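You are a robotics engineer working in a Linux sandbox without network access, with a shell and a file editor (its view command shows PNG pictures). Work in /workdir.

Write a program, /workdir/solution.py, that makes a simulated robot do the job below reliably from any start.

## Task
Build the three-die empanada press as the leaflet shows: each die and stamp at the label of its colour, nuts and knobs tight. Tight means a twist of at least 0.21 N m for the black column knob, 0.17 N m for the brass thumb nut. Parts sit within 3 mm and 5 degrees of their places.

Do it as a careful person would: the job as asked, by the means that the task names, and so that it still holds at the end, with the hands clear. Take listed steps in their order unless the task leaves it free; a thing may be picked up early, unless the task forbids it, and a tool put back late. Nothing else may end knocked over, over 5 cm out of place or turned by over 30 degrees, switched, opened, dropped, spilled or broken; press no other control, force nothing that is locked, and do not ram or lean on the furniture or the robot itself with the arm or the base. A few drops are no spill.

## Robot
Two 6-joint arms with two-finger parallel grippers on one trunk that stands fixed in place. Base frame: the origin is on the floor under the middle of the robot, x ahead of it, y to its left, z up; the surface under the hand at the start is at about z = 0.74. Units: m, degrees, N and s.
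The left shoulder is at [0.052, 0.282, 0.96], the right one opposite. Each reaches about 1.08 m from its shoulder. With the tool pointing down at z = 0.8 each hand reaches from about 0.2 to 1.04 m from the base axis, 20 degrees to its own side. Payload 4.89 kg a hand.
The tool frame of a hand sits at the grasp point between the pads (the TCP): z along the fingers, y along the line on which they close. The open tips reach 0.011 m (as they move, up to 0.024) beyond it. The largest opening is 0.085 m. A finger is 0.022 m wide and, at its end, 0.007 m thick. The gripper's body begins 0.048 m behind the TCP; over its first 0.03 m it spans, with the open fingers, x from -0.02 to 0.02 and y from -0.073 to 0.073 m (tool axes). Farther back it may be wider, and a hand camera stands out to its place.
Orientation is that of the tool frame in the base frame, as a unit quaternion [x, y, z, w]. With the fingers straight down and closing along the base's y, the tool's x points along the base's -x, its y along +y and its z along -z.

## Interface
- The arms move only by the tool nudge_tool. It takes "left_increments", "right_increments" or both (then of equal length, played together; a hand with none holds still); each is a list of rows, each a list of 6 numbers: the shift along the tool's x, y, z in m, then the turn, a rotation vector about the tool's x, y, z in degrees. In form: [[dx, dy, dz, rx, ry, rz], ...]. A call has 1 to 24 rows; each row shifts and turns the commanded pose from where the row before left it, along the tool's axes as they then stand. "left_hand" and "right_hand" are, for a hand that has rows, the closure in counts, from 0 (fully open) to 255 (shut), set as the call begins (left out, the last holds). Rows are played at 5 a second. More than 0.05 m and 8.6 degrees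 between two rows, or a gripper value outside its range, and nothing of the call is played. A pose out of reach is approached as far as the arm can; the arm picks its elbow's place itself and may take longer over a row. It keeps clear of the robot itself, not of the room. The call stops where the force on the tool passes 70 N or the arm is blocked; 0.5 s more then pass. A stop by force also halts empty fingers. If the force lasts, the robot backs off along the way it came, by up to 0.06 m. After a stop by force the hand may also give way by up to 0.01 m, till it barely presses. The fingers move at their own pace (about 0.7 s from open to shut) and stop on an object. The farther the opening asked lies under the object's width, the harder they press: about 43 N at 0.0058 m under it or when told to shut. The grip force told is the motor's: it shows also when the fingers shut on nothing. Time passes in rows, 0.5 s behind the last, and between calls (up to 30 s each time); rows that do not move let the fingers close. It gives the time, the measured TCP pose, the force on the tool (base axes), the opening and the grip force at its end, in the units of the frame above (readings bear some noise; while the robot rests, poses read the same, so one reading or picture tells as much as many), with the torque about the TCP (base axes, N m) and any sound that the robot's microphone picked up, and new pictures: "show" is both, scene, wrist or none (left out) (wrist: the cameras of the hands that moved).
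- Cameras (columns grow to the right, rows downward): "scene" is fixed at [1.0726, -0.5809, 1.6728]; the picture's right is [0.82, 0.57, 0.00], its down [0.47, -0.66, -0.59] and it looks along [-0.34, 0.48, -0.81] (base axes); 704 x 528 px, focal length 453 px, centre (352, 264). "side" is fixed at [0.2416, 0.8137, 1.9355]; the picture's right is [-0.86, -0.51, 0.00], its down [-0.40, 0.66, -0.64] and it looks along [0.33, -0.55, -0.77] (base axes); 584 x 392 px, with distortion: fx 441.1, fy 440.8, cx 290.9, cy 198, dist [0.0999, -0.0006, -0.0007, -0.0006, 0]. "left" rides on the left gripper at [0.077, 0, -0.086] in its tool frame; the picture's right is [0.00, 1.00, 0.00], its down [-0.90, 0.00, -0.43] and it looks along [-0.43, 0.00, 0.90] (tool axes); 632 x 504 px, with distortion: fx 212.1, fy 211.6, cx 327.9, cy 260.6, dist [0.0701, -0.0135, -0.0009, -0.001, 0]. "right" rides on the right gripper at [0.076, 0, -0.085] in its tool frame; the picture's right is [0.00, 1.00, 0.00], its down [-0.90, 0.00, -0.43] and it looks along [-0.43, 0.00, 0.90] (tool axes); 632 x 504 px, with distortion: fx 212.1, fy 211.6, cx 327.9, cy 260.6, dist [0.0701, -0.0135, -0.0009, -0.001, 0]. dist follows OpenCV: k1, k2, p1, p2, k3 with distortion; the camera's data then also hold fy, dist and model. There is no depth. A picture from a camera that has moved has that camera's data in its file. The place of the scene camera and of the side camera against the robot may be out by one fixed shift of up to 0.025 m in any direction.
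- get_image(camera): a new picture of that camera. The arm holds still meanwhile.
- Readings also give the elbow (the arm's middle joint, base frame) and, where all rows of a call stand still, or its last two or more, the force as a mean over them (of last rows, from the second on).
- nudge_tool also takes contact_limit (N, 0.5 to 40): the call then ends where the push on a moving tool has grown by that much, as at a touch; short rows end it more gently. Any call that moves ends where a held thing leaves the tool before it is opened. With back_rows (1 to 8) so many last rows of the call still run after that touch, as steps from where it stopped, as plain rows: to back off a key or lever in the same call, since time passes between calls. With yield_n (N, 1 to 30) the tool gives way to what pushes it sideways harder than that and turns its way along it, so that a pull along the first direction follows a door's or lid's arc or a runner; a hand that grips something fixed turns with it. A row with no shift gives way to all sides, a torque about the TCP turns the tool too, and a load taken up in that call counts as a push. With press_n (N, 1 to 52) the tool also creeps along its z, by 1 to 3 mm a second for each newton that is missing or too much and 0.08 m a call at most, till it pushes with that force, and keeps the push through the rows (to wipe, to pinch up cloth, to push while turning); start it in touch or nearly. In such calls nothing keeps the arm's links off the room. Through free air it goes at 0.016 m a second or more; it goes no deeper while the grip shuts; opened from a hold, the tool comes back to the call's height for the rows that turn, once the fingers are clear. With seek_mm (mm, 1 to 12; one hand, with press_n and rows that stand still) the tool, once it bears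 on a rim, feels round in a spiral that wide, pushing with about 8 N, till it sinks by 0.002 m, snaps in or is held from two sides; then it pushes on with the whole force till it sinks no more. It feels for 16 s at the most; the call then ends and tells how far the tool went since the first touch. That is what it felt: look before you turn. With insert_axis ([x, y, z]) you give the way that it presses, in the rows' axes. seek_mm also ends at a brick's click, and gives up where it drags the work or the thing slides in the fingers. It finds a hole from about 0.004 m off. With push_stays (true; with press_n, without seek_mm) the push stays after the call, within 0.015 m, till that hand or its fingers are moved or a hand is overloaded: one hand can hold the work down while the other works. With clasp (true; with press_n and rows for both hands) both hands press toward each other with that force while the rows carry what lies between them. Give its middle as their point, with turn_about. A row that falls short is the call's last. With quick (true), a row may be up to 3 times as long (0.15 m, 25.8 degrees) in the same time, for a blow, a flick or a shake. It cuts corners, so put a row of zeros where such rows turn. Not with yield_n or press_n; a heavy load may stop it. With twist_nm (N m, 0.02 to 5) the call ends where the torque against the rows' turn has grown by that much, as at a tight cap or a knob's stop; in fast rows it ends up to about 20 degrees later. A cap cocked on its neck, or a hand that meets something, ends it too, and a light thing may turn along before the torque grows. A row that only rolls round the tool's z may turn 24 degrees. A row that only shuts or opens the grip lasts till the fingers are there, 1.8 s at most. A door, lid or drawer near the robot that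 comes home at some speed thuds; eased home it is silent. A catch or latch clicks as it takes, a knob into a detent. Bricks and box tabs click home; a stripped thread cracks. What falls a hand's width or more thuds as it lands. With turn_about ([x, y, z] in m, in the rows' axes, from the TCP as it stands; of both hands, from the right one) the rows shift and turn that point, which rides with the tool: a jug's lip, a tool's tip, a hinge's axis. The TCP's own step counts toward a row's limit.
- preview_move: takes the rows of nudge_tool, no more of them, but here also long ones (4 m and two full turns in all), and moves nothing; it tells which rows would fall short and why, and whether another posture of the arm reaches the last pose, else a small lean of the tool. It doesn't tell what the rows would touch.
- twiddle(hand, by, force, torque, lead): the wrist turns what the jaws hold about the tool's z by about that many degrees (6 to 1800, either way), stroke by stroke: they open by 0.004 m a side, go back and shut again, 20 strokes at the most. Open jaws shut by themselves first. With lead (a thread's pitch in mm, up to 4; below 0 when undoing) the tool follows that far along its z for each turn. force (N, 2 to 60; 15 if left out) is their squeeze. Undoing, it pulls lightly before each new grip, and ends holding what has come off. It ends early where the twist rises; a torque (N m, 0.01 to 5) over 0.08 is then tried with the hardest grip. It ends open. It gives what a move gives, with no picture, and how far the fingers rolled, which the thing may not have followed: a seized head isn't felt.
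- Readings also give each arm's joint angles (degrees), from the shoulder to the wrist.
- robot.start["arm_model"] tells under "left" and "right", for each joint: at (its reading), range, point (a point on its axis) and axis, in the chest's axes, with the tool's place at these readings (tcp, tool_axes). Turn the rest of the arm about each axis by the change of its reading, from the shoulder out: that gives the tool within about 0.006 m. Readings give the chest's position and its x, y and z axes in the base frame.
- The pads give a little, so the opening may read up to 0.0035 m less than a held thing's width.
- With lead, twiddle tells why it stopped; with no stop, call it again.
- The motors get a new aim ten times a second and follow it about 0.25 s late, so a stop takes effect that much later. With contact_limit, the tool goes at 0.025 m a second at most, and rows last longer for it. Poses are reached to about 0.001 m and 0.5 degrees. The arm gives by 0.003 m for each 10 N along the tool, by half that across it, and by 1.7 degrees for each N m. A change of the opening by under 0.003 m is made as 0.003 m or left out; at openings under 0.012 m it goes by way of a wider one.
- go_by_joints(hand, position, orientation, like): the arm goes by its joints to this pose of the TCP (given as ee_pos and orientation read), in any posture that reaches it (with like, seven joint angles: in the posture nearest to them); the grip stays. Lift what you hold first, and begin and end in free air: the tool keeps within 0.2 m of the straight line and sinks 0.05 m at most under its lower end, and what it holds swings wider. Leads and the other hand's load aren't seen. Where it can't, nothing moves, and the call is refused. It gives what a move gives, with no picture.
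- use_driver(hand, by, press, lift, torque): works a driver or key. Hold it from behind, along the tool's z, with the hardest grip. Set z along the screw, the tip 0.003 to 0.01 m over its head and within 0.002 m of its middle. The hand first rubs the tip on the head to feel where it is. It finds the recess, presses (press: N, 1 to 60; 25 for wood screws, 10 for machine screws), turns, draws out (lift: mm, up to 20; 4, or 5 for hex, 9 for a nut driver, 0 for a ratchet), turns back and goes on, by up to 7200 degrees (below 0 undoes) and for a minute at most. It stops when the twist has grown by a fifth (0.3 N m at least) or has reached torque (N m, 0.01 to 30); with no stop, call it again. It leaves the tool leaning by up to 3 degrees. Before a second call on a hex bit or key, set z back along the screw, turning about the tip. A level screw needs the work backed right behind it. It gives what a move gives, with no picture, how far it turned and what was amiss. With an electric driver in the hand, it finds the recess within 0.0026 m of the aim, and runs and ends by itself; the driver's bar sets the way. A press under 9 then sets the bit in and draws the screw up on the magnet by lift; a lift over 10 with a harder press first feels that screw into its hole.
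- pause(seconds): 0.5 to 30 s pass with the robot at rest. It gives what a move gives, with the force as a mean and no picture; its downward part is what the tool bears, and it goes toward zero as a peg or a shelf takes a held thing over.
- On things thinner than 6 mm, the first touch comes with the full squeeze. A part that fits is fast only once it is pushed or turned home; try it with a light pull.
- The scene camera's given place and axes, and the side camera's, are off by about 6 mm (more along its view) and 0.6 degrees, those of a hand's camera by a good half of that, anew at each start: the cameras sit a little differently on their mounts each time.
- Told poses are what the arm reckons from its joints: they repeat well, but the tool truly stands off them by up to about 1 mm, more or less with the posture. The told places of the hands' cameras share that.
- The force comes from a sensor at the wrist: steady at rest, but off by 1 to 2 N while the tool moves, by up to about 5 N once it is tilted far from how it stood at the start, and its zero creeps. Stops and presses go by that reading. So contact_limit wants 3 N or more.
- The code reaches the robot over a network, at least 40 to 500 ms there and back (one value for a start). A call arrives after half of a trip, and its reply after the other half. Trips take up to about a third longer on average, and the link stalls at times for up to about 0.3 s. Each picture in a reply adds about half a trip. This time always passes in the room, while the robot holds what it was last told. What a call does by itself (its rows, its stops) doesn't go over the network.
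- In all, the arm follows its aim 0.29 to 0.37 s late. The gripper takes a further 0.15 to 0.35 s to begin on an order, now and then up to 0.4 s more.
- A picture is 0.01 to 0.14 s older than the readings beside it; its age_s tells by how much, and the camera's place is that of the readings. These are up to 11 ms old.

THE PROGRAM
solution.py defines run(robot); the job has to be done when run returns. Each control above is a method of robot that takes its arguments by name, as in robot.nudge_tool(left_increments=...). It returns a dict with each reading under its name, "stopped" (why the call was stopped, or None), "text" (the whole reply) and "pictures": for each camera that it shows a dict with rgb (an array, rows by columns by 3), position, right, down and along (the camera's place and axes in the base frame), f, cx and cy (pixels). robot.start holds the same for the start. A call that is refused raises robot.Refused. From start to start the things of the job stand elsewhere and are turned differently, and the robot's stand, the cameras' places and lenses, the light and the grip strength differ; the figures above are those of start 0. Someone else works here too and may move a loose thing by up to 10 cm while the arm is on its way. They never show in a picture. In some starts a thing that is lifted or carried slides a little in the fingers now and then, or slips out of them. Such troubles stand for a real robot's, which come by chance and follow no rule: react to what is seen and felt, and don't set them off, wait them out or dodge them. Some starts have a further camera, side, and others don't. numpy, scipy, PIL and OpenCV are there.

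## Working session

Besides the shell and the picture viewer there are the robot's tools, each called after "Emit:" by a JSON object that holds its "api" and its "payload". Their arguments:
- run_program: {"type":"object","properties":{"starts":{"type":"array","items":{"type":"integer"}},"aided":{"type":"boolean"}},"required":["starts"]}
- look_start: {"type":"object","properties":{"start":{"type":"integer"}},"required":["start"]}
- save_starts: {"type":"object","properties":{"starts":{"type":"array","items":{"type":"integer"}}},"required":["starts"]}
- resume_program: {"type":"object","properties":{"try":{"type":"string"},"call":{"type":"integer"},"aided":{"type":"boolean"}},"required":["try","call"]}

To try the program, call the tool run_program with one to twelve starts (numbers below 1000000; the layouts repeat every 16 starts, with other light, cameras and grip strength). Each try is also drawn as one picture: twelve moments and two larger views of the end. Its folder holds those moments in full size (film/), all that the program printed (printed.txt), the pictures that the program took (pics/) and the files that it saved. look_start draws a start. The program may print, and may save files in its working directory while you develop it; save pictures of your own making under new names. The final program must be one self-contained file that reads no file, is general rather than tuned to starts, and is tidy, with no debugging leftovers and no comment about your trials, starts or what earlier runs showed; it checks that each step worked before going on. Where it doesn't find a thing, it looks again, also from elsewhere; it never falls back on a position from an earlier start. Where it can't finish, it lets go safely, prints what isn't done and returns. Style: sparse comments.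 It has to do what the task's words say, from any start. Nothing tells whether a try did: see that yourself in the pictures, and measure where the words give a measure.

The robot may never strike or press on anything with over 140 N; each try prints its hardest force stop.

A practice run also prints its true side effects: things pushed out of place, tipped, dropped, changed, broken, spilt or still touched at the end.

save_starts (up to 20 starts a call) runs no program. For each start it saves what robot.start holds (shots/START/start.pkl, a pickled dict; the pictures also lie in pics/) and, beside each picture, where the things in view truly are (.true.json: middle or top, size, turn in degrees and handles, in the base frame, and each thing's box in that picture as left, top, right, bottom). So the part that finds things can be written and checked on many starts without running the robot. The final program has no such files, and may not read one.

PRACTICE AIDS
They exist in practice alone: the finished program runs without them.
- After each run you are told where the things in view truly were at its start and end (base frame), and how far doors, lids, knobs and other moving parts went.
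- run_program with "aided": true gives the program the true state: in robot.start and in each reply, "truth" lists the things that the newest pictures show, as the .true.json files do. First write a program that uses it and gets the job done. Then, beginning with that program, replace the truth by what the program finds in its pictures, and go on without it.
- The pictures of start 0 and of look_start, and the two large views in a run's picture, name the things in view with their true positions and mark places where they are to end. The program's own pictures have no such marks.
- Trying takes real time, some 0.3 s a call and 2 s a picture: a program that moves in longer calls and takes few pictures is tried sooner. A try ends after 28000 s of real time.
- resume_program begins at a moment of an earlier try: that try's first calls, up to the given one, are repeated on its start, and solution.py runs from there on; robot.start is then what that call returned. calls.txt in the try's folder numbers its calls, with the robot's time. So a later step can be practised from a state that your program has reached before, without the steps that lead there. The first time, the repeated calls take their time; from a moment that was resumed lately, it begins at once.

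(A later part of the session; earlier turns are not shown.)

Emit:
{"api": "run_program", "payload": {"starts": [84,85,86,87,88,89,90,91,92,93,94,95]}}

```text
start 84: the program ran to its end; ended at 1812 s after 590 calls; force stops 0; side effects: none; picture: runs/035_start84/film.png
truly, at the start (base frame, m): red empanada die middle [0.691, 0.326, 0.75], turned -72.0 degrees; ejector pad middle [0.829, 0.508, 0.746], turned 169.0 degrees; red flavour stamp middle [0.734, -0.192, 0.757], turned 23.0 degrees; yellow empanada die middle [0.78, 0.358, 0.75], turned -73.0 degrees; ejector pad middle [0.726, 0.578, 0.746], turned -130.0 degrees; yellow flavour stamp middle [0.717, -0.136, 0.757], turned -108.0 degrees; green empanada die middle [0.901, 0.303, 0.75], turned 93.0 degrees; ejector pad middle [0.689, 0.502, 0.746], turned 116.0 degrees; green flavour stamp middle [0.701, -0.291, 0.757], turned -89.0 degrees; crimping platen middle [0.735, 0.084, 0.763], turned 100.0 degrees; blue clamp bar middle [0.854, 0.002, 0.745], turned -74.0 degrees; return spring middle [0.955, 0.393, 0.767], turned -126.0 degrees; stop collar middle [0.939, -0.196, 0.744], turned -137.0 degrees; return spring middle [0.76, 0.465, 0.767], turned 158.0 degrees; stop collar middle [0.811, -0.335, 0.744], turned -174.0 degrees; black column knob middle [0.792, -0.244, 0.751], turned -48.0 degrees
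truly, at the end (base frame, m): red empanada die middle [0.979, 0.16, 0.768], turned -90.0 degrees; ejector pad middle [0.984, 0.08, 0.773], turned -90.0 degrees; red flavour stamp middle [0.98, 0.159, 0.818], turned 0.0 degrees; yellow empanada die middle [0.98, 0.08, 0.768], turned -90.0 degrees; ejector pad middle [0.983, 0.159, 0.773], turned -90.0 degrees; yellow flavour stamp middle [0.979, 0.079, 0.818], turned -90.0 degrees; green empanada die middle [0.98, 0.0, 0.768], turned -90.0 degrees; ejector pad middle [0.984, 0.0, 0.773], turned -90.0 degrees; green flavour stamp middle [0.98, 0.0, 0.818], turned -92.0 degrees; crimping platen middle [0.98, 0.08, 0.831], turned -90.0 degrees; blue clamp bar middle [0.98, 0.08, 0.84], turned 90.0 degrees; return spring middle [0.979, -0.065, 0.785], turned -155.0 degrees; stop collar middle [0.98, 0.224, 0.828], turned -122.0 degrees; return spring middle [0.98, 0.224, 0.785], turned 143.0 degrees; stop collar middle [0.98, -0.065, 0.827], turned -169.0 degrees; black column knob middle [0.98, 0.225, 0.844], turned -44.0 degrees
die 2: the yellow die slipped out of the left hand
the press is built

start 85: the program ran to its end; ended at 1897 s after 631 calls; force stops 0; side effects: none; picture: runs/035_start85/film.png
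truly, at the start (base frame, m): red empanada die middle [0.663, 0.246, 0.75], turned 73.0 degrees; ejector pad middle [0.788, 0.482, 0.746], turned 29.0 degrees; red flavour stamp middle [0.637, -0.215, 0.757], turned 48.0 degrees; yellow empanada die middle [0.738, 0.274, 0.75], turned 89.0 degrees; ejector pad middle [0.817, 0.279, 0.746], turned 85.0 degrees; yellow flavour stamp middle [0.706, -0.252, 0.757], turned -124.0 degrees; green empanada die middle [0.846, 0.189, 0.75], turned -133.0 degrees; ejector pad middle [0.879, 0.376, 0.746], turned 136.0 degrees; green flavour stamp middle [0.681, -0.306, 0.757], turned 16.0 degrees; crimping platen middle [0.652, -0.02, 0.763], turned -90.0 degrees; blue clamp bar middle [0.804, -0.048, 0.745], turned -108.0 degrees; return spring middle [0.789, 0.343, 0.767], turned 17.0 degrees; stop collar middle [0.87, -0.329, 0.744], turned 52.0 degrees; return spring middle [0.637, 0.481, 0.767], turned -172.0 degrees; stop collar middle [0.811, -0.179, 0.744], turned 2.0 degrees; black column knob middle [0.659, -0.362, 0.751], turned -128.0 degrees
truly, at the end (base frame, m): red empanada die middle [0.93, 0.06, 0.768], turned -90.0 degrees; ejector pad middle [0.932, 0.06, 0.773], turned -90.0 degrees; red flavour stamp middle [0.93, 0.06, 0.818], turned 91.0 degrees; yellow empanada die middle [0.93, -0.02, 0.768], turned -90.0 degrees; ejector pad middle [0.933, -0.1, 0.773], turned -90.0 degrees; yellow flavour stamp middle [0.929, -0.02, 0.818], turned -91.0 degrees; green empanada die middle [0.93, -0.1, 0.768], turned -90.0 degrees; ejector pad middle [0.933, -0.02, 0.773], turned -90.0 degrees; green flavour stamp middle [0.929, -0.099, 0.818], turned 0.0 degrees; crimping platen middle [0.93, -0.02, 0.831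], turned -90.0 degrees; blue clamp bar middle [0.93, -0.021, 0.84], turned -90.0 degrees; return spring middle [0.93, -0.165, 0.785], turned -11.0 degrees; stop collar middle [0.93, -0.165, 0.827], turned 49.0 degrees; return spring middle [0.93, 0.125, 0.785], turned 157.0 degrees; stop collar middle [0.93, 0.125, 0.828], turned 17.0 degrees; black column knob middle [0.93, 0.125, 0.844], turned -126.0 degrees
die 3: the green die slipped out of the right hand
die 3: the green die slipped out of the right hand
the press is built

start 86: the program ran to its end; ended at 1785 s after 593 calls; force stops 0; side effects: none; picture: runs/035_start86/film.png
truly, at the start (base frame, m): red empanada die middle [0.712, 0.431, 0.75], turned -48.0 degrees; ejector pad middle [0.719, 0.546, 0.746], turned 120.0 degrees; red flavour stamp middle [0.653, -0.111, 0.757], turned 39.0 degrees; yellow empanada die middle [0.766, 0.325, 0.75], turned -83.0 degrees; ejector pad middle [0.808, 0.49, 0.746], turned -85.0 degrees; yellow flavour stamp middle [0.768, -0.231, 0.757], turned 52.0 degrees; green empanada die middle [0.893, 0.282, 0.75], turned -84.0 degrees; ejector pad middle [0.797, 0.224, 0.746], turned 155.0 degrees; green flavour stamp middle [0.793, -0.332, 0.757], turned -89.0 degrees; crimping platen middle [0.704, 0.101, 0.763], turned -89.0 degrees; blue clamp bar middle [0.769, -0.032, 0.745], turned -88.0 degrees; return spring middle [0.846, 0.354, 0.767], turned 75.0 degrees; stop collar middle [0.855, 0.058, 0.744], turned 108.0 degrees; return spring middle [0.84, 0.134, 0.767], turned -2.0 degrees; stop collar middle [0.844, -0.145, 0.744], turned 48.0 degrees; black column knob middle [0.68, -0.284, 0.751], turned -108.0 degrees
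truly, at the end (base frame, m): red empanada die middle [0.98, 0.11, 0.768], turned -90.0 degrees; ejector pad middle [0.983, 0.11, 0.773], turned -90.0 degrees; red flavour stamp middle [0.98, 0.11, 0.818], turned 89.0 degrees; yellow empanada die middle [0.98, 0.03, 0.768], turned -90.0 degrees; ejector pad middle [0.983, 0.03, 0.773], turned -89.0 degrees; yellow flavour stamp middle [0.98, 0.03, 0.818], turned 90.0 degrees; green empanada die middle [0.98, -0.05, 0.768], turned -90.0 degrees; ejector pad middle [0.984, -0.05, 0.773], turned -90.0 degrees; green flavour stamp middle [0.979, -0.05, 0.818], turned -90.0 degrees; crimping platen middle [0.98, 0.03, 0.831], turned -90.0 degrees; blue clamp bar middle [0.979, 0.03, 0.84], turned 90.0 degrees; return spring middle [0.98, 0.175, 0.785], turned 60.0 degrees; stop collar middle [0.98, 0.175, 0.828], turned 107.0 degrees; return spring middle [0.979, -0.115, 0.785], turned -16.0 degrees; stop collar middle [0.98, -0.115, 0.827], turned 43.0 degrees; black column knob middle [0.98, 0.175, 0.844], turned -103.0 degrees
the press is built

start 87: the program ran to its end; ended at 1623 s after 514 calls; force stops 0; side effects: none; picture: runs/035_start87/film.png
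truly, at the start (base frame, m): red empanada die middle [0.639, 0.24, 0.75], turned -39.0 degrees; ejector pad middle [0.793, 0.327, 0.746], turned -145.0 degrees; red flavour stamp middle [0.684, -0.233, 0.757], turned 86.0 degrees; yellow empanada die middle [0.738, 0.105, 0.75], turned -106.0 degrees; ejector pad middle [0.765, 0.015, 0.746], turned -87.0 degrees; yellow flavour stamp middle [0.733, -0.307, 0.757], turned -57.0 degrees; green empanada die middle [0.769, 0.212, 0.75], turned 25.0 degrees; ejector pad middle [0.828, 0.395, 0.746], turned 12.0 degrees; green flavour stamp middle [0.677, -0.31, 0.757], turned 106.0 degrees; crimping platen middle [0.649, -0.027, 0.763], turned -87.0 degrees; blue clamp bar middle [0.812, -0.152, 0.745], turned 90.0 degrees; return spring middle [0.859, 0.321, 0.767], turned 153.0 degrees; stop collar middle [0.91, -0.376, 0.744], turned -56.0 degrees; return spring middle [0.718, 0.351, 0.767], turned 108.0 degrees; stop collar middle [0.839, -0.004, 0.744], turned 132.0 degrees; black column knob middle [0.811, -0.459, 0.751], turned -127.0 degrees
truly, at the end (base frame, m): red empanada die middle [0.93, 0.059, 0.768], turned -90.0 degrees; ejector pad middle [0.933, -0.021, 0.773], turned -91.0 degrees; red flavour stamp middle [0.93, 0.059, 0.818], turned 92.0 degrees; yellow empanada die middle [0.93, -0.02, 0.768], turned -90.0 degrees; ejector pad middle [0.933, -0.099, 0.773], turned -89.0 degrees; yellow flavour stamp middle [0.93, -0.021, 0.818], turned -2.0 degrees; green empanada die middle [0.93, -0.1, 0.768], turned -90.0 degrees; ejector pad middle [0.932, 0.059, 0.773], turned -90.0 degrees; crimping platen middle [0.93, -0.021, 0.831], turned -90.0 degrees; blue clamp bar middle [0.93, -0.02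, 0.84], turned 90.0 degrees; return spring middle [0.931, -0.166, 0.785], turned 124.0 degrees; stop collar middle [0.93, -0.165, 0.827], turned -40.0 degrees; return spring middle [0.93, 0.125, 0.785], turned 93.0 degrees; stop collar middle [0.931, 0.124, 0.828], turned 131.0 degrees; black column knob middle [0.93, -0.165, 0.843], turned -108.0 degrees; brass thumb nut middle [0.93, 0.019, 0.854], turned 21.0 degrees
the press is built

start 88: the program ran to its end; ended at 1560 s after 502 calls; force stops 0; side effects: none; picture: runs/035_start88/film.png
truly, at the start (base frame, m): red empanada die middle [0.645, 0.327, 0.75], turned 74.0 degrees; ejector pad middle [0.862, 0.553, 0.746], turned 24.0 degrees; red flavour stamp middle [0.621, -0.131, 0.757], turned 19.0 degrees; yellow empanada die middle [0.755, 0.365, 0.75], turned -141.0 degrees; ejector pad middle [0.689, 0.557, 0.746], turned -132.0 degrees; yellow flavour stamp middle [0.789, -0.237, 0.757], turned -172.0 degrees; green empanada die middle [0.941, 0.447, 0.75], turned 59.0 degrees; ejector pad middle [0.796, 0.473, 0.746], turned 42.0 degrees; green flavour stamp middle [0.623, -0.32, 0.757], turned 137.0 degrees; crimping platen middle [0.67, 0.082, 0.763], turned -86.0 degrees; blue clamp bar middle [0.788, 0.184, 0.745], turned 58.0 degrees; return spring middle [0.712, 0.633, 0.767], turned 66.0 degrees; stop collar middle [0.623, -0.416, 0.744], turned -20.0 degrees; return spring middle [0.84, 0.334, 0.767], turned -139.0 degrees; stop collar middle [0.832, -0.07, 0.744], turned 62.0 degrees; black column knob middle [0.828, -0.299, 0.751], turned -94.0 degrees
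truly, at the end (base frame, m): red empanada die middle [0.93, 0.16, 0.768], turned -90.0 degrees; ejector pad middle [0.934, 0.08, 0.773], turned -90.0 degrees; red flavour stamp middle [0.929, 0.16, 0.818], turned 1.0 degrees; yellow empanada die middle [0.93, 0.08, 0.768], turned -90.0 degrees; ejector pad middle [0.933, 0.159, 0.773], turned -90.0 degrees; yellow flavour stamp middle [0.929, 0.08, 0.818], turned 180.0 degrees; green empanada die middle [0.93, 0.0, 0.768], turned -90.0 degrees; ejector pad middle [0.934, 0.0, 0.773], turned -89.0 degrees; green flavour stamp middle [0.93, 0.0, 0.818], turned 180.0 degrees; crimping platen middle [0.93, 0.08, 0.831], turned -90.0 degrees; blue clamp bar middle [0.93, 0.079, 0.84], turned 91.0 degrees; return spring middle [0.93, 0.225, 0.785], turned 36.0 degrees; stop collar middle [0.93, -0.065, 0.827], turned 10.0 degrees; return spring middle [0.928, -0.064, 0.785], turned -169.0 degrees; stop collar middle [0.93, 0.225, 0.828], turned 79.0 degrees; black column knob middle [0.93, 0.225, 0.844], turned -90.0 degrees
the press is built

start 89: the program ran to its end; ended at 1570 s after 553 calls; force stops 0; side effects: none; picture: runs/035_start89/film.png
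truly, at the start (base frame, m): red empanada die middle [0.651, 0.261, 0.75], turned -99.0 degrees; ejector pad middle [0.96, 0.419, 0.746], turned 84.0 degrees; red flavour stamp middle [0.751, -0.239, 0.757], turned 106.0 degrees; yellow empanada die middle [0.752, 0.303, 0.75], turned 118.0 degrees; ejector pad middle [0.636, 0.345, 0.746], turned 167.0 degrees; yellow flavour stamp middle [0.678, -0.22, 0.757], turned 70.0 degrees; green empanada die middle [0.82, 0.156, 0.75], turned 114.0 degrees; ejector pad middle [0.792, 0.455, 0.746], turned 158.0 degrees; green flavour stamp middle [0.639, -0.337, 0.757], turned -85.0 degrees; crimping platen middle [0.647, 0.038, 0.763], turned -89.0 degrees; blue clamp bar middle [0.746, -0.034, 0.745], turned -68.0 degrees; return spring middle [0.743, 0.378, 0.767], turned -77.0 degrees; stop collar middle [0.988, -0.178, 0.744], turned -125.0 degrees; return spring middle [0.859, 0.238, 0.767], turned 34.0 degrees; stop collar middle [0.963, -0.334, 0.744], turned -115.0 degrees; black column knob middle [0.726, -0.367, 0.751], turned 87.0 degrees
truly, at the end (base frame, m): red empanada die middle [0.93, 0.11, 0.768], turned -90.0 degrees; ejector pad middle [0.934, 0.03, 0.773], turned -90.0 degrees; red flavour stamp middle [0.931, 0.11, 0.818], turned 92.0 degrees; yellow empanada die middle [0.93, 0.03, 0.768], turned -90.0 degrees; ejector pad middle [0.933, -0.049, 0.773], turned -89.0 degrees; yellow flavour stamp middle [0.93, 0.031, 0.818], turned 91.0 degrees; green empanada die middle [0.93, -0.05, 0.768], turned -90.0 degrees; ejector pad middle [0.934, 0.11, 0.773], turned -90.0 degrees; green flavour stamp middle [0.93, -0.049, 0.818], turned -90.0 degrees; crimping platen middle [0.93, 0.03, 0.831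], turned -90.0 degrees; blue clamp bar middle [0.931, 0.03, 0.84], turned -90.0 degrees; return spring middle [0.93, 0.175, 0.785], turned -92.0 degrees; stop collar middle [0.93, 0.174, 0.828], turned -111.0 degrees; return spring middle [0.932, -0.115, 0.785], turned 19.0 degrees; stop collar middle [0.93, -0.116, 0.827], turned -101.0 degrees; black column knob middle [0.93, 0.175, 0.844], turned 94.0 degrees
the press is built

start 90: the program ran to its end; ended at 1810 s after 647 calls; force stops 0; side effects: none; picture: runs/035_start90/film.png
truly, at the start (base frame, m): red empanada die middle [0.699, 0.333, 0.75], turned -117.0 degrees; ejector pad middle [0.959, 0.203, 0.746], turned 161.0 degrees; red flavour stamp middle [0.673, -0.241, 0.757], turned -94.0 degrees; yellow empanada die middle [0.694, 0.227, 0.75], turned 167.0 degrees; ejector pad middle [0.653, 0.476, 0.746], turned 51.0 degrees; yellow flavour stamp middle [0.691, -0.338, 0.757], turned -79.0 degrees; green empanada die middle [0.866, 0.26, 0.75], turned -165.0 degrees; ejector pad middle [0.866, 0.406, 0.746], turned -73.0 degrees; green flavour stamp middle [0.658, -0.485, 0.757], turned 60.0 degrees; crimping platen middle [0.629, -0.036, 0.763], turned -88.0 degrees; blue clamp bar middle [0.762, -0.019, 0.745], turned -93.0 degrees; return spring middle [0.622, 0.394, 0.767], turned -39.0 degrees; stop collar middle [0.916, -0.274, 0.744], turned -170.0 degrees; return spring middle [0.779, 0.175, 0.767], turned -51.0 degrees; stop collar middle [0.699, -0.182, 0.744], turned -48.0 degrees; black column knob middle [0.846, -0.299, 0.751], turned 138.0 degrees
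truly, at the end (base frame, m): red empanada die middle [0.93, 0.06, 0.768], turned -90.0 degrees; ejector pad middle [0.933, -0.1, 0.773], turned -90.0 degrees; red flavour stamp middle [0.93, 0.059, 0.818], turned -92.0 degrees; yellow empanada die middle [0.93, -0.02, 0.768], turned -90.0 degrees; ejector pad middle [0.933, 0.06, 0.773], turned -90.0 degrees; yellow flavour stamp middle [0.93, -0.021, 0.818], turned -1.0 degrees; green empanada die middle [0.93, -0.1, 0.768], turned -90.0 degrees; ejector pad middle [0.934, -0.02, 0.773], turned -90.0 degrees; green flavour stamp middle [0.929, -0.1, 0.818], turned 91.0 degrees; crimping platen middle [0.93, -0.021, 0.831], turned -90.0 degrees; blue clamp bar middle [0.931, -0.021, 0.84], turned -90.0 degrees; return spring middle [0.93, 0.125, 0.785], turned -55.0 degrees; stop collar middle [0.93, -0.165, 0.827], turned 180.0 degrees; return spring middle [0.93, -0.165, 0.785], turned -82.0 degrees; stop collar middle [0.93, 0.125, 0.828], turned -19.0 degrees; black column knob middle [0.93, 0.125, 0.844], turned 140.0 degrees
platen: the platen slipped out of the right hand
the press is built

start 91: the program ran to its end; ended at 1552 s after 524 calls; force stops 0; side effects: none; picture: runs/035_start91/film.png
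truly, at the start (base frame, m): red empanada die middle [0.703, 0.371, 0.75], turned -91.0 degrees; ejector pad middle [0.688, 0.452, 0.746], turned 172.0 degrees; red flavour stamp middle [0.686, -0.256, 0.757], turned -168.0 degrees; yellow empanada die middle [0.854, 0.215, 0.75], turned -75.0 degrees; ejector pad middle [0.883, 0.483, 0.746], turned 34.0 degrees; yellow flavour stamp middle [0.722, -0.205, 0.757], turned -104.0 degrees; green empanada die middle [0.923, 0.333, 0.75], turned -20.0 degrees; ejector pad middle [0.862, 0.013, 0.746], turned -152.0 degrees; green flavour stamp middle [0.69, -0.399, 0.757], turned 99.0 degrees; crimping platen middle [0.715, 0.104, 0.763], turned -92.0 degrees; blue clamp bar middle [0.784, 0.075, 0.745], turned -85.0 degrees; return spring middle [0.775, 0.504, 0.767], turned 97.0 degrees; stop collar middle [0.692, -0.127, 0.744], turned -177.0 degrees; return spring middle [0.83, 0.289, 0.767], turned -107.0 degrees; stop collar middle [0.873, -0.048, 0.744], turned -147.0 degrees; black column knob middle [0.785, -0.317, 0.751], turned -83.0 degrees
truly, at the end (base frame, m): red empanada die middle [0.98, 0.16, 0.768], turned -90.0 degrees; ejector pad middle [0.983, 0.079, 0.773], turned -87.0 degrees; red flavour stamp middle [0.98, 0.159, 0.818], turned -180.0 degrees; yellow empanada die middle [0.98, 0.08, 0.768], turned -90.0 degrees; ejector pad middle [0.983, 0.16, 0.773], turned -89.0 degrees; yellow flavour stamp middle [0.98, 0.079, 0.818], turned -90.0 degrees; green empanada die middle [0.98, 0.0, 0.768], turned -91.0 degrees; ejector pad middle [0.982, -0.001, 0.773], turned -90.0 degrees; green flavour stamp middle [0.98, -0.001, 0.818], turned 180.0 degrees; crimping platen middle [0.98, 0.079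, 0.831], turned -90.0 degrees; blue clamp bar middle [0.979, 0.079, 0.84], turned 90.0 degrees; return spring middle [0.98, 0.224, 0.785], turned 83.0 degrees; stop collar middle [0.98, -0.065, 0.827], turned -176.0 degrees; return spring middle [0.98, -0.064, 0.785], turned -137.0 degrees; stop collar middle [0.98, 0.224, 0.828], turned -134.0 degrees; black column knob middle [0.98, 0.225, 0.844], turned -78.0 degrees
the press is built

start 92: the program ran to its end; ended at 1626 s after 548 calls; force stops 0; side effects: none; picture: runs/035_start92/film.png
truly, at the start (base frame, m): red empanada die middle [0.639, 0.205, 0.75], turned -92.0 degrees; ejector pad middle [0.835, -0.007, 0.746], turned -88.0 degrees; red flavour stamp middle [0.661, -0.261, 0.757], turned 121.0 degrees; yellow empanada die middle [0.758, 0.143, 0.75], turned -76.0 degrees; ejector pad middle [0.615, 0.364, 0.746], turned -88.0 degrees; yellow flavour stamp middle [0.767, -0.364, 0.757], turned 140.0 degrees; green empanada die middle [0.89, 0.308, 0.75], turned 77.0 degrees; ejector pad middle [0.728, 0.427, 0.746], turned -127.0 degrees; green flavour stamp middle [0.646, -0.364, 0.757], turned -175.0 degrees; crimping platen middle [0.666, -0.054, 0.763], turned -93.0 degrees; blue clamp bar middle [0.757, -0.097, 0.745], turned 105.0 degrees; return spring middle [0.875, 0.219, 0.767], turned 78.0 degrees; stop collar middle [0.638, -0.518, 0.744], turned 94.0 degrees; return spring middle [0.824, 0.118, 0.767], turned 28.0 degrees; stop collar middle [0.829, -0.447, 0.744], turned -73.0 degrees; black column knob middle [0.699, -0.42, 0.751], turned -90.0 degrees
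truly, at the end (base frame, m): red empanada die middle [0.93, 0.01, 0.768], turned -90.0 degrees; ejector pad middle [0.933, -0.15, 0.773], turned -91.0 degrees; red flavour stamp middle [0.93, 0.009, 0.818], turned 178.0 degrees; yellow empanada die middle [0.93, -0.071, 0.768], turned -90.0 degrees; ejector pad middle [0.934, -0.071, 0.773], turned -90.0 degrees; yellow flavour stamp middle [0.931, -0.07, 0.818], turned -178.0 degrees; green empanada die middle [0.93, -0.15, 0.768], turned -90.0 degrees; ejector pad middle [0.934, 0.01, 0.773], turned -90.0 degrees; green flavour stamp middle [0.931, -0.15, 0.818], turned -180.0 degrees; crimping platen middle [0.93, -0.07, 0.831], turned -90.0 degrees; blue clamp bar middle [0.931, -0.07, 0.84], turned 90.0 degrees; return spring middle [0.93, 0.075, 0.785], turned 78.0 degrees; stop collar middle [0.93, -0.216, 0.827], turned 124.0 degrees; return spring middle [0.932, -0.215, 0.785], turned 13.0 degrees; stop collar middle [0.93, 0.074, 0.828], turned -43.0 degrees; black column knob middle [0.93, 0.075, 0.844], turned -84.0 degrees
the press is built

start 93: the program ran to its end; ended at 1333 s after 315 calls; force stops 0; side effects: none; picture: runs/035_start93/film.png
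truly, at the start (base frame, m): red empanada die middle [0.716, 0.122, 0.75], turned 150.0 degrees; ejector pad middle [1.013, 0.201, 0.746], turned 98.0 degrees; red flavour stamp middle [0.681, -0.309, 0.757], turned -100.0 degrees; yellow empanada die middle [0.83, 0.128, 0.75], turned 76.0 degrees; ejector pad middle [0.672, 0.394, 0.746], turned 17.0 degrees; yellow flavour stamp middle [0.759, -0.381, 0.757], turned -86.0 degrees; green empanada die middle [0.862, 0.322, 0.75], turned -68.0 degrees; ejector pad middle [0.637, 0.213, 0.746], turned -101.0 degrees; green flavour stamp middle [0.749, -0.469, 0.757], turned -34.0 degrees; crimping platen middle [0.652, -0.105, 0.763], turned -88.0 degrees; blue clamp bar middle [0.759, -0.108, 0.745], turned 84.0 degrees; return spring middle [0.836, 0.025, 0.767], turned 24.0 degrees; stop collar middle [0.778, -0.293, 0.744], turned 82.0 degrees; return spring middle [0.827, 0.434, 0.767], turned 91.0 degrees; stop collar middle [0.644, -0.501, 0.744], turned -176.0 degrees; black column knob middle [0.662, -0.419, 0.751], turned -66.0 degrees
truly, at the end (base frame, m): red empanada die middle [0.93, 0.01, 0.768], turned -90.0 degrees; ejector pad middle [0.933, 0.011, 0.773], turned -90.0 degrees; red flavour stamp middle [0.681, -0.309, 0.757], turned -100.0 degrees; yellow empanada die middle [0.93, -0.07, 0.768], turned -90.0 degrees; ejector pad middle [0.672, 0.394, 0.746], turned 17.0 degrees; yellow flavour stamp middle [0.759, -0.381, 0.757], turned -86.0 degrees; green empanada die middle [0.93, -0.15, 0.768], turned -90.0 degrees; ejector pad middle [0.934, -0.069, 0.773], turned -90.0 degrees; green flavour stamp middle [0.749, -0.469, 0.757], turned -34.0 degrees; crimping platen middle [0.652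, -0.105, 0.763], turned -88.0 degrees; blue clamp bar middle [0.759, -0.108, 0.745], turned 84.0 degrees; return spring middle [0.836, 0.025, 0.767], turned 24.0 degrees; stop collar middle [0.778, -0.293, 0.744], turned 82.0 degrees; return spring middle [0.827, 0.434, 0.767], turned 91.0 degrees; stop collar middle [0.644, -0.501, 0.744], turned -176.0 degrees; black column knob middle [0.662, -0.419, 0.751], turned -66.0 degrees
pad 3: the pad is not in sight
pad 3: the pad is not in sight
pad 3: the pad is not in sight
pad 3: the pad is not in sight
pad 3: the pad is not in sight
not done: pad 3, spring 1, spring 2, platen, collar 1, collar 2, knob 1, knob 2, look at the platen, stamp 1, stamp 2, stamp 3, bar, nut 1, nut 2

start 94: the program ran to its end; ended at 2249 s after 797 calls; force stops 0; side effects: none; picture: runs/035_start94/film.png
truly, at the start (base frame, m): red empanada die middle [0.737, 0.329, 0.75], turned -68.0 degrees; ejector pad middle [0.862, 0.32, 0.746], turned -123.0 degrees; red flavour stamp middle [0.842, -0.209, 0.757], turned -147.0 degrees; yellow empanada die middle [0.961, 0.392, 0.75], turned -109.0 degrees; ejector pad middle [0.916, 0.132, 0.746], turned -147.0 degrees; yellow flavour stamp middle [0.731, -0.18, 0.757], turned -12.0 degrees; green empanada die middle [0.795, 0.442, 0.75], turned 34.0 degrees; ejector pad middle [0.938, 0.51, 0.746], turned -32.0 degrees; green flavour stamp middle [0.734, -0.234, 0.757], turned 120.0 degrees; crimping platen middle [0.732, 0.092, 0.763], turned -93.0 degrees; blue clamp bar middle [0.891, -0.013, 0.745], turned -90.0 degrees; return spring middle [0.84, 0.522, 0.767], turned -79.0 degrees; stop collar middle [0.955, -0.251, 0.744], turned 169.0 degrees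; return spring middle [0.717, 0.484, 0.767], turned -90.0 degrees; stop collar middle [0.945, -0.188, 0.744], turned -13.0 degrees; black column knob middle [0.908, -0.302, 0.751], turned -102.0 degrees
truly, at the end (base frame, m): red empanada die middle [1.03, 0.16, 0.768], turned -90.0 degrees; ejector pad middle [1.033, 0.08, 0.773], turned -90.0 degrees; red flavour stamp middle [1.03, 0.16, 0.818], turned -90.0 degrees; yellow empanada die middle [1.03, 0.08, 0.768], turned -90.0 degrees; ejector pad middle [1.033, 0.0, 0.773], turned -90.0 degrees; yellow flavour stamp middle [1.03, 0.08, 0.818], turned 0.0 degrees; green empanada die middle [1.03, 0.0, 0.768], turned -90.0 degrees; ejector pad middle [1.034, 0.16, 0.773], turned -90.0 degrees; green flavour stamp middle [1.03, 0.0, 0.818], turned 177.0 degrees; crimping platen middle [1.03, 0.08, 0.831], turned -90.0 degrees; blue clamp bar middle [1.03, 0.08, 0.84], turned 90.0 degrees; return spring middle [1.03, 0.225, 0.785], turned -94.0 degrees; stop collar middle [1.03, -0.065, 0.827], turned 148.0 degrees; return spring middle [1.03, -0.065, 0.785], turned -120.0 degrees; stop collar middle [1.031, 0.225, 0.828], turned -7.0 degrees; black column knob middle [1.03, -0.065, 0.842], turned 170.0 degrees
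die 1: the red die slipped out of the left hand
the press is built

start 95: the program ran to its end; ended at 1812 s after 562 calls; force stops 0; side effects: none; picture: runs/035_start95/film.png
truly, at the start (base frame, m): red empanada die middle [0.714, 0.347, 0.75], turned -167.0 degrees; ejector pad middle [0.948, 0.32, 0.746], turned -133.0 degrees; red flavour stamp middle [0.706, -0.238, 0.757], turned -135.0 degrees; yellow empanada die middle [0.727, 0.181, 0.75], turned -84.0 degrees; ejector pad middle [0.777, 0.055, 0.746], turned 68.0 degrees; yellow flavour stamp middle [0.66, -0.361, 0.757], turned 46.0 degrees; green empanada die middle [0.815, 0.139, 0.75], turned -90.0 degrees; ejector pad middle [0.972, 0.192, 0.746], turned 130.0 degrees; green flavour stamp middle [0.725, -0.404, 0.757], turned -50.0 degrees; crimping platen middle [0.632, -0.091, 0.763], turned -91.0 degrees; blue clamp bar middle [0.796, -0.13, 0.745], turned 92.0 degrees; return spring middle [0.799, 0.372, 0.767], turned 60.0 degrees; stop collar middle [0.698, -0.09, 0.744], turned -160.0 degrees; return spring middle [0.75, 0.257, 0.767], turned -38.0 degrees; stop collar middle [0.796, -0.273, 0.744], turned -33.0 degrees; black column knob middle [0.892, -0.352, 0.751], turned 75.0 degrees
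truly, at the end (base frame, m): red empanada die middle [0.93, 0.009, 0.768], turned -90.0 degrees; ejector pad middle [0.933, 0.009, 0.773], turned -90.0 degrees; red flavour stamp middle [0.93, 0.009, 0.818], turned -91.0 degrees; yellow empanada die middle [0.93, -0.07, 0.768], turned -90.0 degrees; ejector pad middle [0.932, -0.151, 0.773], turned -90.0 degrees; yellow flavour stamp middle [0.93, -0.07, 0.818], turned 91.0 degrees; green empanada die middle [0.929, -0.151, 0.768], turned -90.0 degrees; ejector pad middle [0.933, -0.069, 0.773], turned -90.0 degrees; green flavour stamp middle [0.93, -0.151, 0.818], turned 2.0 degrees; crimping platen middle [0.93, -0.071, 0.831], turned -90.0 degrees; blue clamp bar middle [0.93, -0.07, 0.84], turned 90.0 degrees; return spring middle [0.93, 0.074, 0.785], turned 45.0 degrees; stop collar middle [0.93, 0.074, 0.828], turned -144.0 degrees; return spring middle [0.93, -0.215, 0.785], turned -68.0 degrees; stop collar middle [0.93, -0.215, 0.827], turned -46.0 degrees; black column knob middle [0.93, 0.075, 0.844], turned 29.0 degrees
die 3: the green die slipped out of the right hand
pad 2: the pad slipped out of the right hand
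knob 1: the knob slipped out of the right hand
the press is built
```

View /workdir/runs/035_start93/film.png

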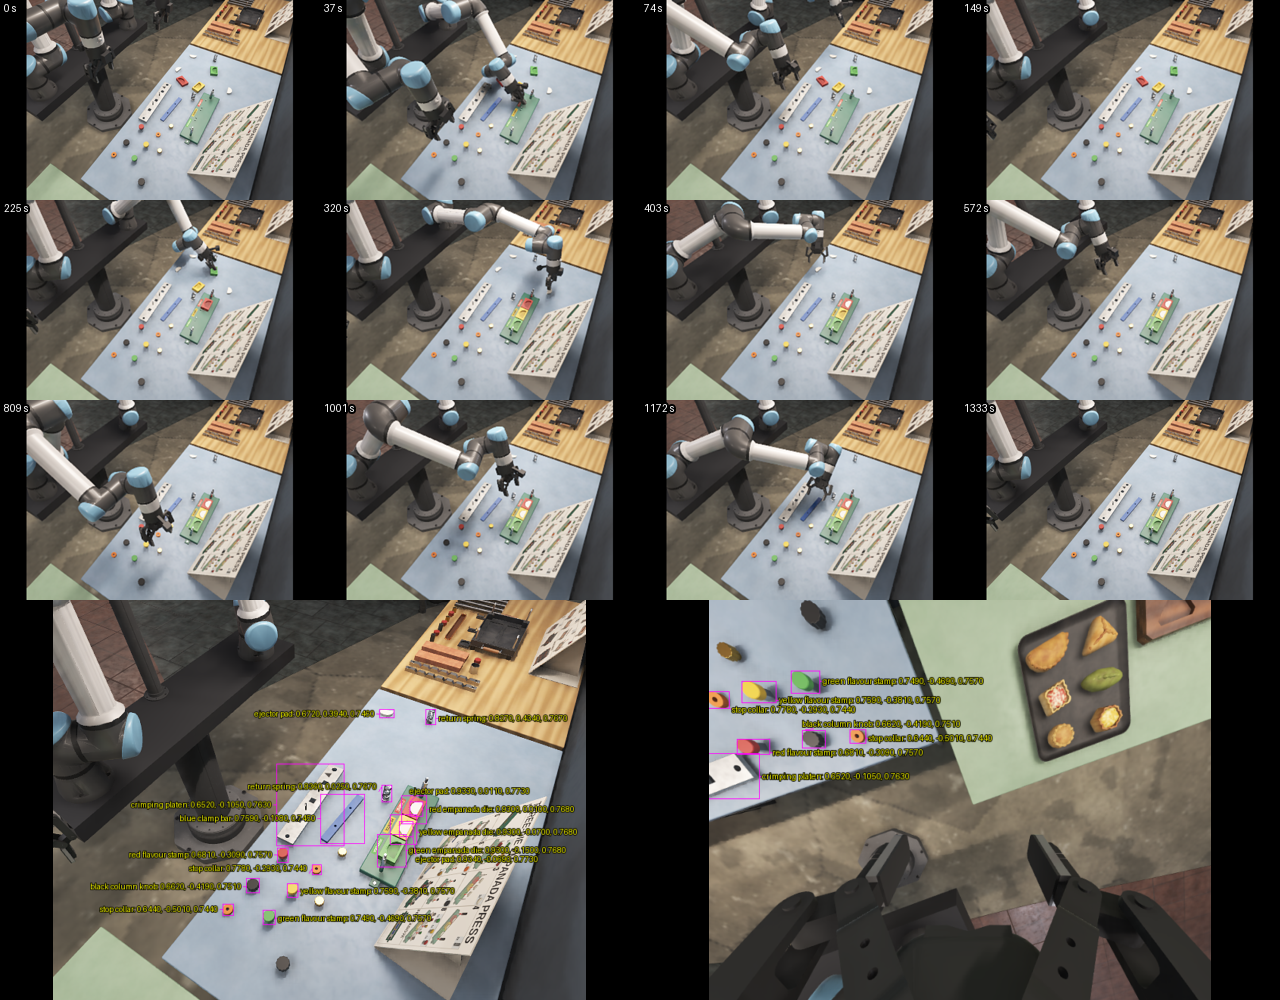

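```bash
cd /workdir; ls runs/035_start93; ls runs/035_start93/pics | head -80; ls runs/035_start93/pics | wc -l; head -40 runs/035_start93/calls.txt | cut -c1-200; ls dev; cat dev/off.py
```

```text
calls.txt
film
film.png
pics
printed.txt
solution.py
000_left.json
000_left.png
000_right.json
000_right.png
000_scene.json
000_scene.png
000_side.json
000_side.png
001_left.json
001_left.png
002_left.json
002_left.png
004_right.json
004_right.png
005_right.json
005_right.png
007_left.json
007_left.png
009_left.json
009_left.png
010_left.json
010_left.png
012_left.json
012_left.png
019_left.json
019_left.png
021_left.json
021_left.png
022_right.json
022_right.png
024_right.json
024_right.png
025_right.json
025_right.png
027_right.json
027_right.png
034_right.json
034_right.png
036_right.json
036_right.png
037_left.json
037_left.png
040_right.json
040_right.png
044_left.json
044_left.png
047_right.json
047_right.png
050_left.json
050_left.png
053_right.json
053_right.png
057_left.json
057_left.png
061_right.json
061_right.png
065_left.json
065_left.png
073_left.json
073_left.png
076_left.json
076_left.png
077_left.json
077_left.png
083_left.json
083_left.png
088_left.json
088_left.png
089_left.json
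089_left.png
101_right.json
101_right.png
107_right.json
107_right.png
111_right.json
111_right.png
117_left.json
117_left.png
125_left.json
125_left.png
406
1 2.8 s nudge_tool
2 6.0 s nudge_tool
3 9.2 s nudge_tool
4 12.4 s nudge_tool
5 17.9 s nudge_tool
6 21.4 s nudge_tool
7 24.8 s nudge_tool
8 27.6 s nudge_tool
9 31.5 s nudge_tool
10 33.9 s nudge_tool
11 36.6 s nudge_tool
12 37.7 s nudge_tool
13 42.1 s nudge_tool
14 45.4 s nudge_tool
15 49.6 s nudge_tool
16 53.0 s nudge_tool
17 56.4 s nudge_tool
18 59.2 s nudge_tool
19 63.4 s nudge_tool
20 65.8 s nudge_tool
21 68.8 s nudge_tool
22 69.8 s nudge_tool
23 74.1 s nudge_tool
24 77.3 s nudge_tool
25 110.0 s nudge_tool
26 113.2 s nudge_tool
27 115.9 s nudge_tool
28 122.7 s nudge_tool
29 126.4 s nudge_tool
30 129.8 s nudge_tool
31 133.5 s nudge_tool
32 141.2 s nudge_tool
33 145.5 s nudge_tool
34 149.5 s nudge_tool
35 154.0 s nudge_tool
36 162.5 s nudge_tool
37 168.2 s nudge_tool
38 169.2 s nudge_tool
39 171.8 s nudge_tool
40 177.6 s nudge_tool
ba0.py
ba1.py
bases.pkl
cal0.npy
cal6.pkl
cam.py
cfg.json
clean_028.py
clean_035.py
col0.py
dry.py
e1.py
e2.py
e3.py
ed.py
fake.py
final.py
hook.py
id.pkl
kin.py
leaflets.pkl
lib0.py
lib1.py
lib2.py
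m1.py
mk.sh
mont.py
off.py
s_drops.py
s_hand.py
s_hit.py
s_knob.py
s_t.py
s_tq.py
samp.py
t1.py
t2.py
t3.py
t_cav.py
t_det.py
t_id.py
t_id.sh
t_right.py
t_shank.py
t_shank2.py
t_show.py
vis0.py
import glob,json,pickle,sys,time,re
for f in sorted(glob.glob('/workdir/src/[a-c]_*.py')): exec(compile(open(f).read(),f,'exec'))
def mount_tool(arm):
    A=np.array([[0,1,0],[-0.903,0,-0.43],[-0.43,0,0.903]]).T;u,_,v=np.linalg.svd(A)
    return pose([0.0765,0,-0.0855],u@v)
def load(path,mount=None,w=0.085):
    c=json.load(open(path.replace('.png','.json')));c['rgb']=cv2.imread(path)[...,::-1].copy()
    u,_,v=np.linalg.svd(np.array([c['right'],c['down'],c['along']],float).T)
    tool=pose(c['position'],u@v)@inverse(mount_tool(0))
    return View(c,tool,w,np.zeros(6) if mount is None else mount)
def truth(s):
    T={}
    for f in glob.glob(f'/workdir/shots/{s%16}/pics/*.true.json'):
        for t in json.load(open(f))['things']: T[(t['name'],tuple(t['centre']))]=t
    out=[]
    for t in T.values():
        n=t['name'].split();k={'platen':'platen'}.get(n[-1],n[-1])
        out.append(Part(k,pose([t['centre'][0],t['centre'][1],0.74],rz(t['yaw'])),n[0] if k in('die','stamp') else None))
    return out
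def draw(v,parts,scale=2,close=False,im=None,col=(255,0,255)):
    if im is None: im=cv2.resize(v.rgb,None,fx=scale,fy=scale,interpolation=cv2.INTER_CUBIC)
    for p in parts:
        P,_=p.shape.edges_seen(apply(inverse(p.T),v.camera[:3,3]));P=apply(p.T,P)
        if not len(P): continue
        ok=v.shows(P,[o for o in parts if o is not p],close)
        for u in (v.project(P)[ok]+0.5)*scale-0.5: cv2.circle(im,tuple(int(round(x)) for x in u),1 if scale>2 else 0,col,-1)
    return im
def save(im,f='/tmp/m.png'): cv2.imwrite(f,im[...,::-1])
def grid(ims,cols):
    h=max(i.shape[0] for i in ims);w=max(i.shape[1] for i in ims);W=np.zeros((h*((len(ims)+cols-1)//cols),w*cols,3),np.uint8)
    for k,i in enumerate(ims): W[(k//cols)*h:(k//cols)*h+i.shape[0],(k%cols)*w:(k%cols)*w+i.shape[1]]=i
    return W
def vload(run,n):
    d=pickle.load(open(f'/workdir/runs/{run}/v/{n:03d}.pkl','rb'));pic=dict(d['pic']);pic['rgb']=cv2.imread(f'/workdir/runs/{run}/v/{n:03d}.png')[...,::-1].copy()
    v=View(pic,d['tool'],d['opening'],d['mount'].copy());v.d=d;v.parts=[]
    for k,T,c,f in d['parts']:
        p=Part(k,T,c);p.fitted=f;v.parts.append(p)
    return v
def state(run,n=None):
    f=sorted(glob.glob(f'/workdir/runs/{run}/state_*.pkl'))
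    return pickle.load(open(f[0] if n is None else f[n],'rb'))
def vnums(run): return [int(f[-7:-4]) for f in sorted(glob.glob(f'/workdir/runs/{run}/v/*.pkl'))]
def held(run,n,s=2,box=None):
    v=vload(run,n);p=Part(v.d['held'],v.tool@v.d['in_hand']);im=draw(v,[p],s,close=True)
    if box:
        u=v.project(apply(p.T,[p.shape.centre]))[0].astype(int);im=im[(u[1]-box)*s:(u[1]+box)*s,(u[0]-box)*s:(u[0]+box)*s]
    return im
```

```bash
cd /workdir; cat src/c_vision.py
```

```text
# ---------------------------------------------------------------- pictures

TABLE_Z = 0.74
BENCH_LOW, BENCH_HIGH = np.array([0.52, -0.68]), np.array([1.16, 0.74])
BENCH_GRID = with_z(np.mgrid[0.62:0.95:0.012, -0.45:0.5:0.012].reshape(2, -1).T, TABLE_Z)


def sample(image, uv):
    uv = uv.astype(np.float32)
    if uv.ndim == 2:
        return sample(image, uv[None])[0]
    return cv2.remap(image, uv[..., 0], uv[..., 1], cv2.INTER_LINEAR, borderMode=cv2.BORDER_REPLICATE)


@functools.lru_cache(maxsize=None)
def pixel_rays(size, lens, dist):
    fx, fy, cx, cy = lens
    uv = np.float32(np.indices(size)[::-1].reshape(2, -1).T)
    xy = cv2.undistortPoints(uv[:, None], np.array([[fx, 0, cx], [0, fy, cy], [0, 0, 1]]), np.array(dist, float))
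    rays = with_z(xy[:, 0], 1).reshape(*size, 3)
    return np.float32(rays / np.linalg.norm(rays, axis=2, keepdims=True))


def hidden(points, eye, parts):
    behind = np.zeros(len(points), bool)
    for part in parts:
        to = inverse(part.T)
        for prism in part.shape.prisms:
            behind |= prism.hides(apply(to, points), apply(to, eye), -0.3 * MM if part.fitted else MM)
    return behind


class View:
    """A hand camera's picture. `mount` corrects the camera's told place and axes, and is shared by its views."""

    def __init__(self, picture, tool, opening, mount):
        self.rgb = np.asarray(picture['rgb'])[..., :3]
        self.image = cv2.GaussianBlur(self.rgb.astype(np.float32), (0, 0), 0.6)
        u, _, v = np.linalg.svd(np.array([picture['right'], picture['down'], picture['along']], float).T)
        self.told = pose(picture['position'], u @ v)
        self.focal = np.array([picture['f'], picture.get('fy', picture['f'])])
        self.middle = np.array([picture['cx'], picture['cy']])
        self.dist = picture.get('dist', [0] * 5)
        self.tool, self.opening, self.mount = tool, opening, mount
        self.fingers = finger_prisms(opening)
        self.free = np.zeros(self.rgb.shape[:2], np.uint8)
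        self.free[5:-5, 5:-5] = 1
        for prism in self.fingers:
            corners = apply(inverse(self.camera) @ tool @ SIDEWAYS, prism.corners)
            uv = self.pixels(corners[corners[:, 2] > 0.008])
            cv2.fillConvexPoly(self.free, cv2.convexHull(np.int32(uv)), 0)
        self.free = cv2.erode(self.free, np.ones((13, 13), np.uint8)).astype(np.float32)
        uv = self.project(BENCH_GRID)
        colours = sample(self.image, uv)[sample(self.free, uv) > 0.99]
        self.table = np.median(colours if len(colours) > 20 else self.image[self.free > 0], axis=0)

    @property
    def camera(self):
        return self.told @ pose(self.mount[:3], from_rotvec(self.mount[3:]))

    def pixels(self, q):
        z = np.maximum(q[..., 2], 1e-3)
        x, y = np.clip(q[..., 0] / z, -2.2, 2.2), np.clip(q[..., 1] / z, -2.2, 2.2)
        k1, k2, p1, p2, k3 = self.dist
        r = np.minimum(x * x + y * y, 4.0)
        g = 1 + r * (k1 + r * (k2 + r * k3))
        xy = np.stack([x * g + 2 * p1 * x * y + p2 * (r + 2 * x * x),
                       y * g + p1 * (r + 2 * y * y) + 2 * p2 * x * y], -1)
        return xy * self.focal.astype(q.dtype) + self.middle.astype(q.dtype)

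    def project(self, points):
        return self.pixels(apply(inverse(self.camera), points))

    def shows(self, points, others=(), close=False):
        """Which points are in sight. With `close` they may lie in front of the fingers."""
        eye, uv = self.camera[:3, 3], self.project(points)
        clear = sample(self.free, uv) > 0.99
        if close:
            to = inverse(self.tool @ SIDEWAYS)
            clear = ~np.any([p.hides(apply(to, points), apply(to, eye), 1.2 * MM) for p in self.fingers], 0)
            clear &= ((uv > 6) & (uv < np.array(self.rgb.shape[1::-1]) - 6)).all(1)
        clear[clear] = ~hidden(points[clear], eye, others)
        return clear

    def depth(self, prism, T):
        """The range to a prism in every pixel."""
        to = inverse(T) @ self.camera
        rays = pixel_rays(self.free.shape, (*self.focal, *self.middle), tuple(self.dist))
        depth, window = np.full(self.free.shape, np.inf, np.float32), np.s_[:, :]
        q = apply(inverse(to), prism.corners)
        if np.ptp(prism.corners, axis=0).max() < 0.1:
            uv = self.pixels(q)
            (x0, y0), (x1, y1) = (np.int32(np.clip(u, 0, 9999)) for u in (uv.min(0) - 5, uv.max(0) + 6))
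            window = np.s_[y0:y1, x0:x1]
        if q[:, 2].max() > 0:
            depth[window] = prism.ranges(to[:3, 3], rays[window] @ np.float32(to[:3, :3].T))
        return depth

    def tint(self, rgb):
        """Lightness, red against green and green against blue, all relative to the table."""
        c = np.log((rgb + 10) / (self.table + 10))
        return np.stack([c.mean(-1), c[..., 0] - c[..., 1], c[..., 1] - c[..., 2]], -1)

    def edges_near(self, points, tangents, reach, weights=None):
        """For each model point: the best edge across it within reach, its normal and its strength."""
        uv = self.project(points)
        along = self.project(points + tangents * 1e-4) - uv
        along /= np.linalg.norm(along, axis=1, keepdims=True) + 1e-12
        normal = along[:, ::-1] * [1, -1]
        steps = np.arange(-reach - 1.0, reach + 1.1, 0.5)
        line = uv[:, None] + steps[None, :, None] * normal[:, None]
        profile = sum(sample(self.image, line + k * along[:, None]) for k in (-1, 0, 1)) / 3
        slope = profile[:, 2:] - profile[:, :-2]
        if weights is None:
            slope = np.linalg.norm(slope, axis=2) * 15 / np.sqrt(profile[:, 1:-1].mean(2) + 60)
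        else:
            slope = (slope * weights[:, None]).sum(2)
        steps = steps[2:-2]
        peak = (slope[:, 1:-1] >= slope[:, 2:]) & (slope[:, 1:-1] > slope[:, :-2])
        merit = np.sqrt(np.maximum(slope[:, 1:-1], 0)) * peak * np.exp(-0.7 * (steps / reach) ** 2)
        best, k = merit.argmax(1), np.arange(len(points))
        a, b, c = slope[k, best], slope[k, best + 1], slope[k, best + 2]
        offset = steps[best] + np.clip(0.25 * (a - c) / np.minimum(a - 2 * b + c, -1e-6), -0.5, 0.5)
        return uv + offset[:, None] * normal, normal, b * (merit.max(1) > 0)


def solve(residuals, x, spread, scale, rounds=3):
    """Robust Gauss-Newton on pixel residuals, with a prior of the given spread around zero."""
    free = np.flatnonzero(spread)
    for _ in range(rounds):
        r, weight = residuals(x)
        J = np.array([(residuals(x + 1e-5 * np.eye(len(x))[k])[0] - r) / 1e-5 for k in free]).T
        weight = weight / (1 + (r / scale) ** 2)
        prior = 1 / spread[free] ** 2
        x = x.copy()
        x[free] -= np.linalg.solve(J.T @ (J * weight[:, None]) + np.diag(prior), J.T @ (weight * r) + prior * x[free])
    return x


def moved(T, x, centre, axes=np.eye(3)):
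    return shifted(turned(T, from_rotvec(axes @ x[3:6]), centre), axes @ x[:3])


def trust(strength):
    return np.clip((strength - 4) / 8, 0, 1)


def fit(shape, T, views, spread, others=(), reaches=(4, 2.5, 1.5), close=False, axes=np.eye(3)):
    """Fits a shape's edges to the views. Returns its pose, the share of edges found and how many are in sight."""
    centre, x, spread = apply(T, shape.centre), np.zeros(6), np.array(spread, float)
    sights = []
    for view in views:
        p, t = shape.edges_seen(apply(inverse(T), view.camera[:3, 3]))
        keep = view.shows(apply(T, p), others, close) if len(p) else []
        if np.sum(keep) >= 8:
            sights.append((view, p[keep], t[keep]))
    if not sights:
        return T, 0.0, 0
    for reach in reaches:
        now = moved(T, x, centre, axes)
        found = [v.edges_near(apply(now, p), t @ now[:3, :3].T, reach) for v, p, t in sights]
        weight = trust(np.concatenate([f[2] for f in found]))

        def residuals(x):
            at = moved(T, x, centre, axes)
            return np.concatenate([((v.project(apply(at, p)) - uv) * n).sum(1)
                                   for (v, p, _), (uv, n, _) in zip(sights, found)]), weight
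        x = solve(residuals, x, spread, 0.3 * reach)
    r = residuals(x)[0]
    return moved(T, x, centre, axes), float(np.mean(weight * np.exp(-(r / 1.2) ** 2))), len(r)


def leeway(mm, degrees):
    return np.r_[np.array(mm) * MM, np.radians(degrees)]


def lying_freely(part):
    return leeway((20, 20, 0), (0, 0, 15 if part.shape.period or abs(part.T[2, 2]) < 0.98 else 0))


def tint_of(shape, T, views):
    points = apply(T, shape.face)
    tints = [v.tint(sample(v.image, v.project(points)))[v.shows(points)] for v in views]
    tints = np.vstack(tints)
    return np.median(tints, axis=0) if len(tints) else np.zeros(3)


class Plane:
    """The views laid over one another on a level plane: the mean edge direction and the mean tint."""
    CELL = 1.8 * MM

    def __init__(self, views, z, low, high):
        self.low = np.array(low)
        xs, ys = (np.arange(a, b, self.CELL) for a, b in zip(low, high))
        points = np.stack(np.broadcast_arrays(xs[None], ys[:, None], z), -1).astype(np.float32)
        total = np.zeros(points.shape[:2], np.float32)
        self.edge, self.tint = total.astype(np.complex64), np.zeros_like(points)
        for view in views:
            q = cv2.transform(points, np.float32(inverse(view.camera)[:3]))
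            uv = view.pixels(q).astype(np.float32)
            weight = cv2.erode(sample(view.free, uv), np.ones((3, 3))) * (0.09 / np.maximum((q * q).sum(2), 0.06)) ** 2
            if weight.max() < 0.02:
                continue
            tint = view.tint(sample(view.image, uv))
            gx, gy = (cv2.Sobel(tint, cv2.CV_32F, *d, scale=0.125) for d in ((1, 0), (0, 1)))
            doubled = (gx * gx - gy * gy).sum(2) + 2j * (gx * gy).sum(2)
            self.edge += weight * doubled / (np.abs(doubled) + 0.03 ** 2)
            self.tint += weight[..., None] * tint
            total += weight
        self.seen = total > 0.04
        self.edge = (self.edge / (total + 0.02)).astype(np.complex64)
        self.tint = (self.tint / (total[..., None] + 0.02)).astype(np.float32)

    def match(self, shape, gate, count):
        """The places (x, y, yaw) where the shape's top face fits best."""
        pieces = [outline(p) for p in [shape.prisms[0].polygon] + shape.marks]
        points, normals = np.vstack([p[0] for p in pieces]), np.vstack([p[2] for p in pieces])
        pad = int(shape.radius / self.CELL) + 2
        edge = np.pad(self.edge, pad)
        stride = 2 if shape.radius > 0.06 else 1
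        rows, columns = (stride * k for k in np.nonzero(gate[::stride, ::stride]))
        flat = (rows + pad) * edge.shape[1] + columns + pad
        best, best_yaw = np.full(len(flat), -1.0), np.zeros(len(flat))
        for yaw in np.arange(0, shape.period or 1, math.degrees(3 * MM / shape.radius)):
            R = rz(yaw)[:2, :2]
            cells = np.rint(points @ R.T / self.CELL).astype(int)
            facing = np.conj((normals @ R.T @ [1, 1j]) ** 2).astype(np.complex64)
            score = (edge.ravel()[flat[:, None] + cells[:, 1] * edge.shape[1] + cells[:, 0]] @ facing).real
            best_yaw = np.where(score > best, yaw, best_yaw)
            best = np.maximum(best, score)
        xy, places = self.low + np.c_[columns, rows] * self.CELL, []
        while len(places) < count and len(best) and best.max() > 0.12 * len(points):
            k = best.argmax()
            places.append((*xy[k], best_yaw[k], best[k] / len(points)))
            best[np.linalg.norm(xy - xy[k], axis=1) < 12 * MM] = -1
        return places
```

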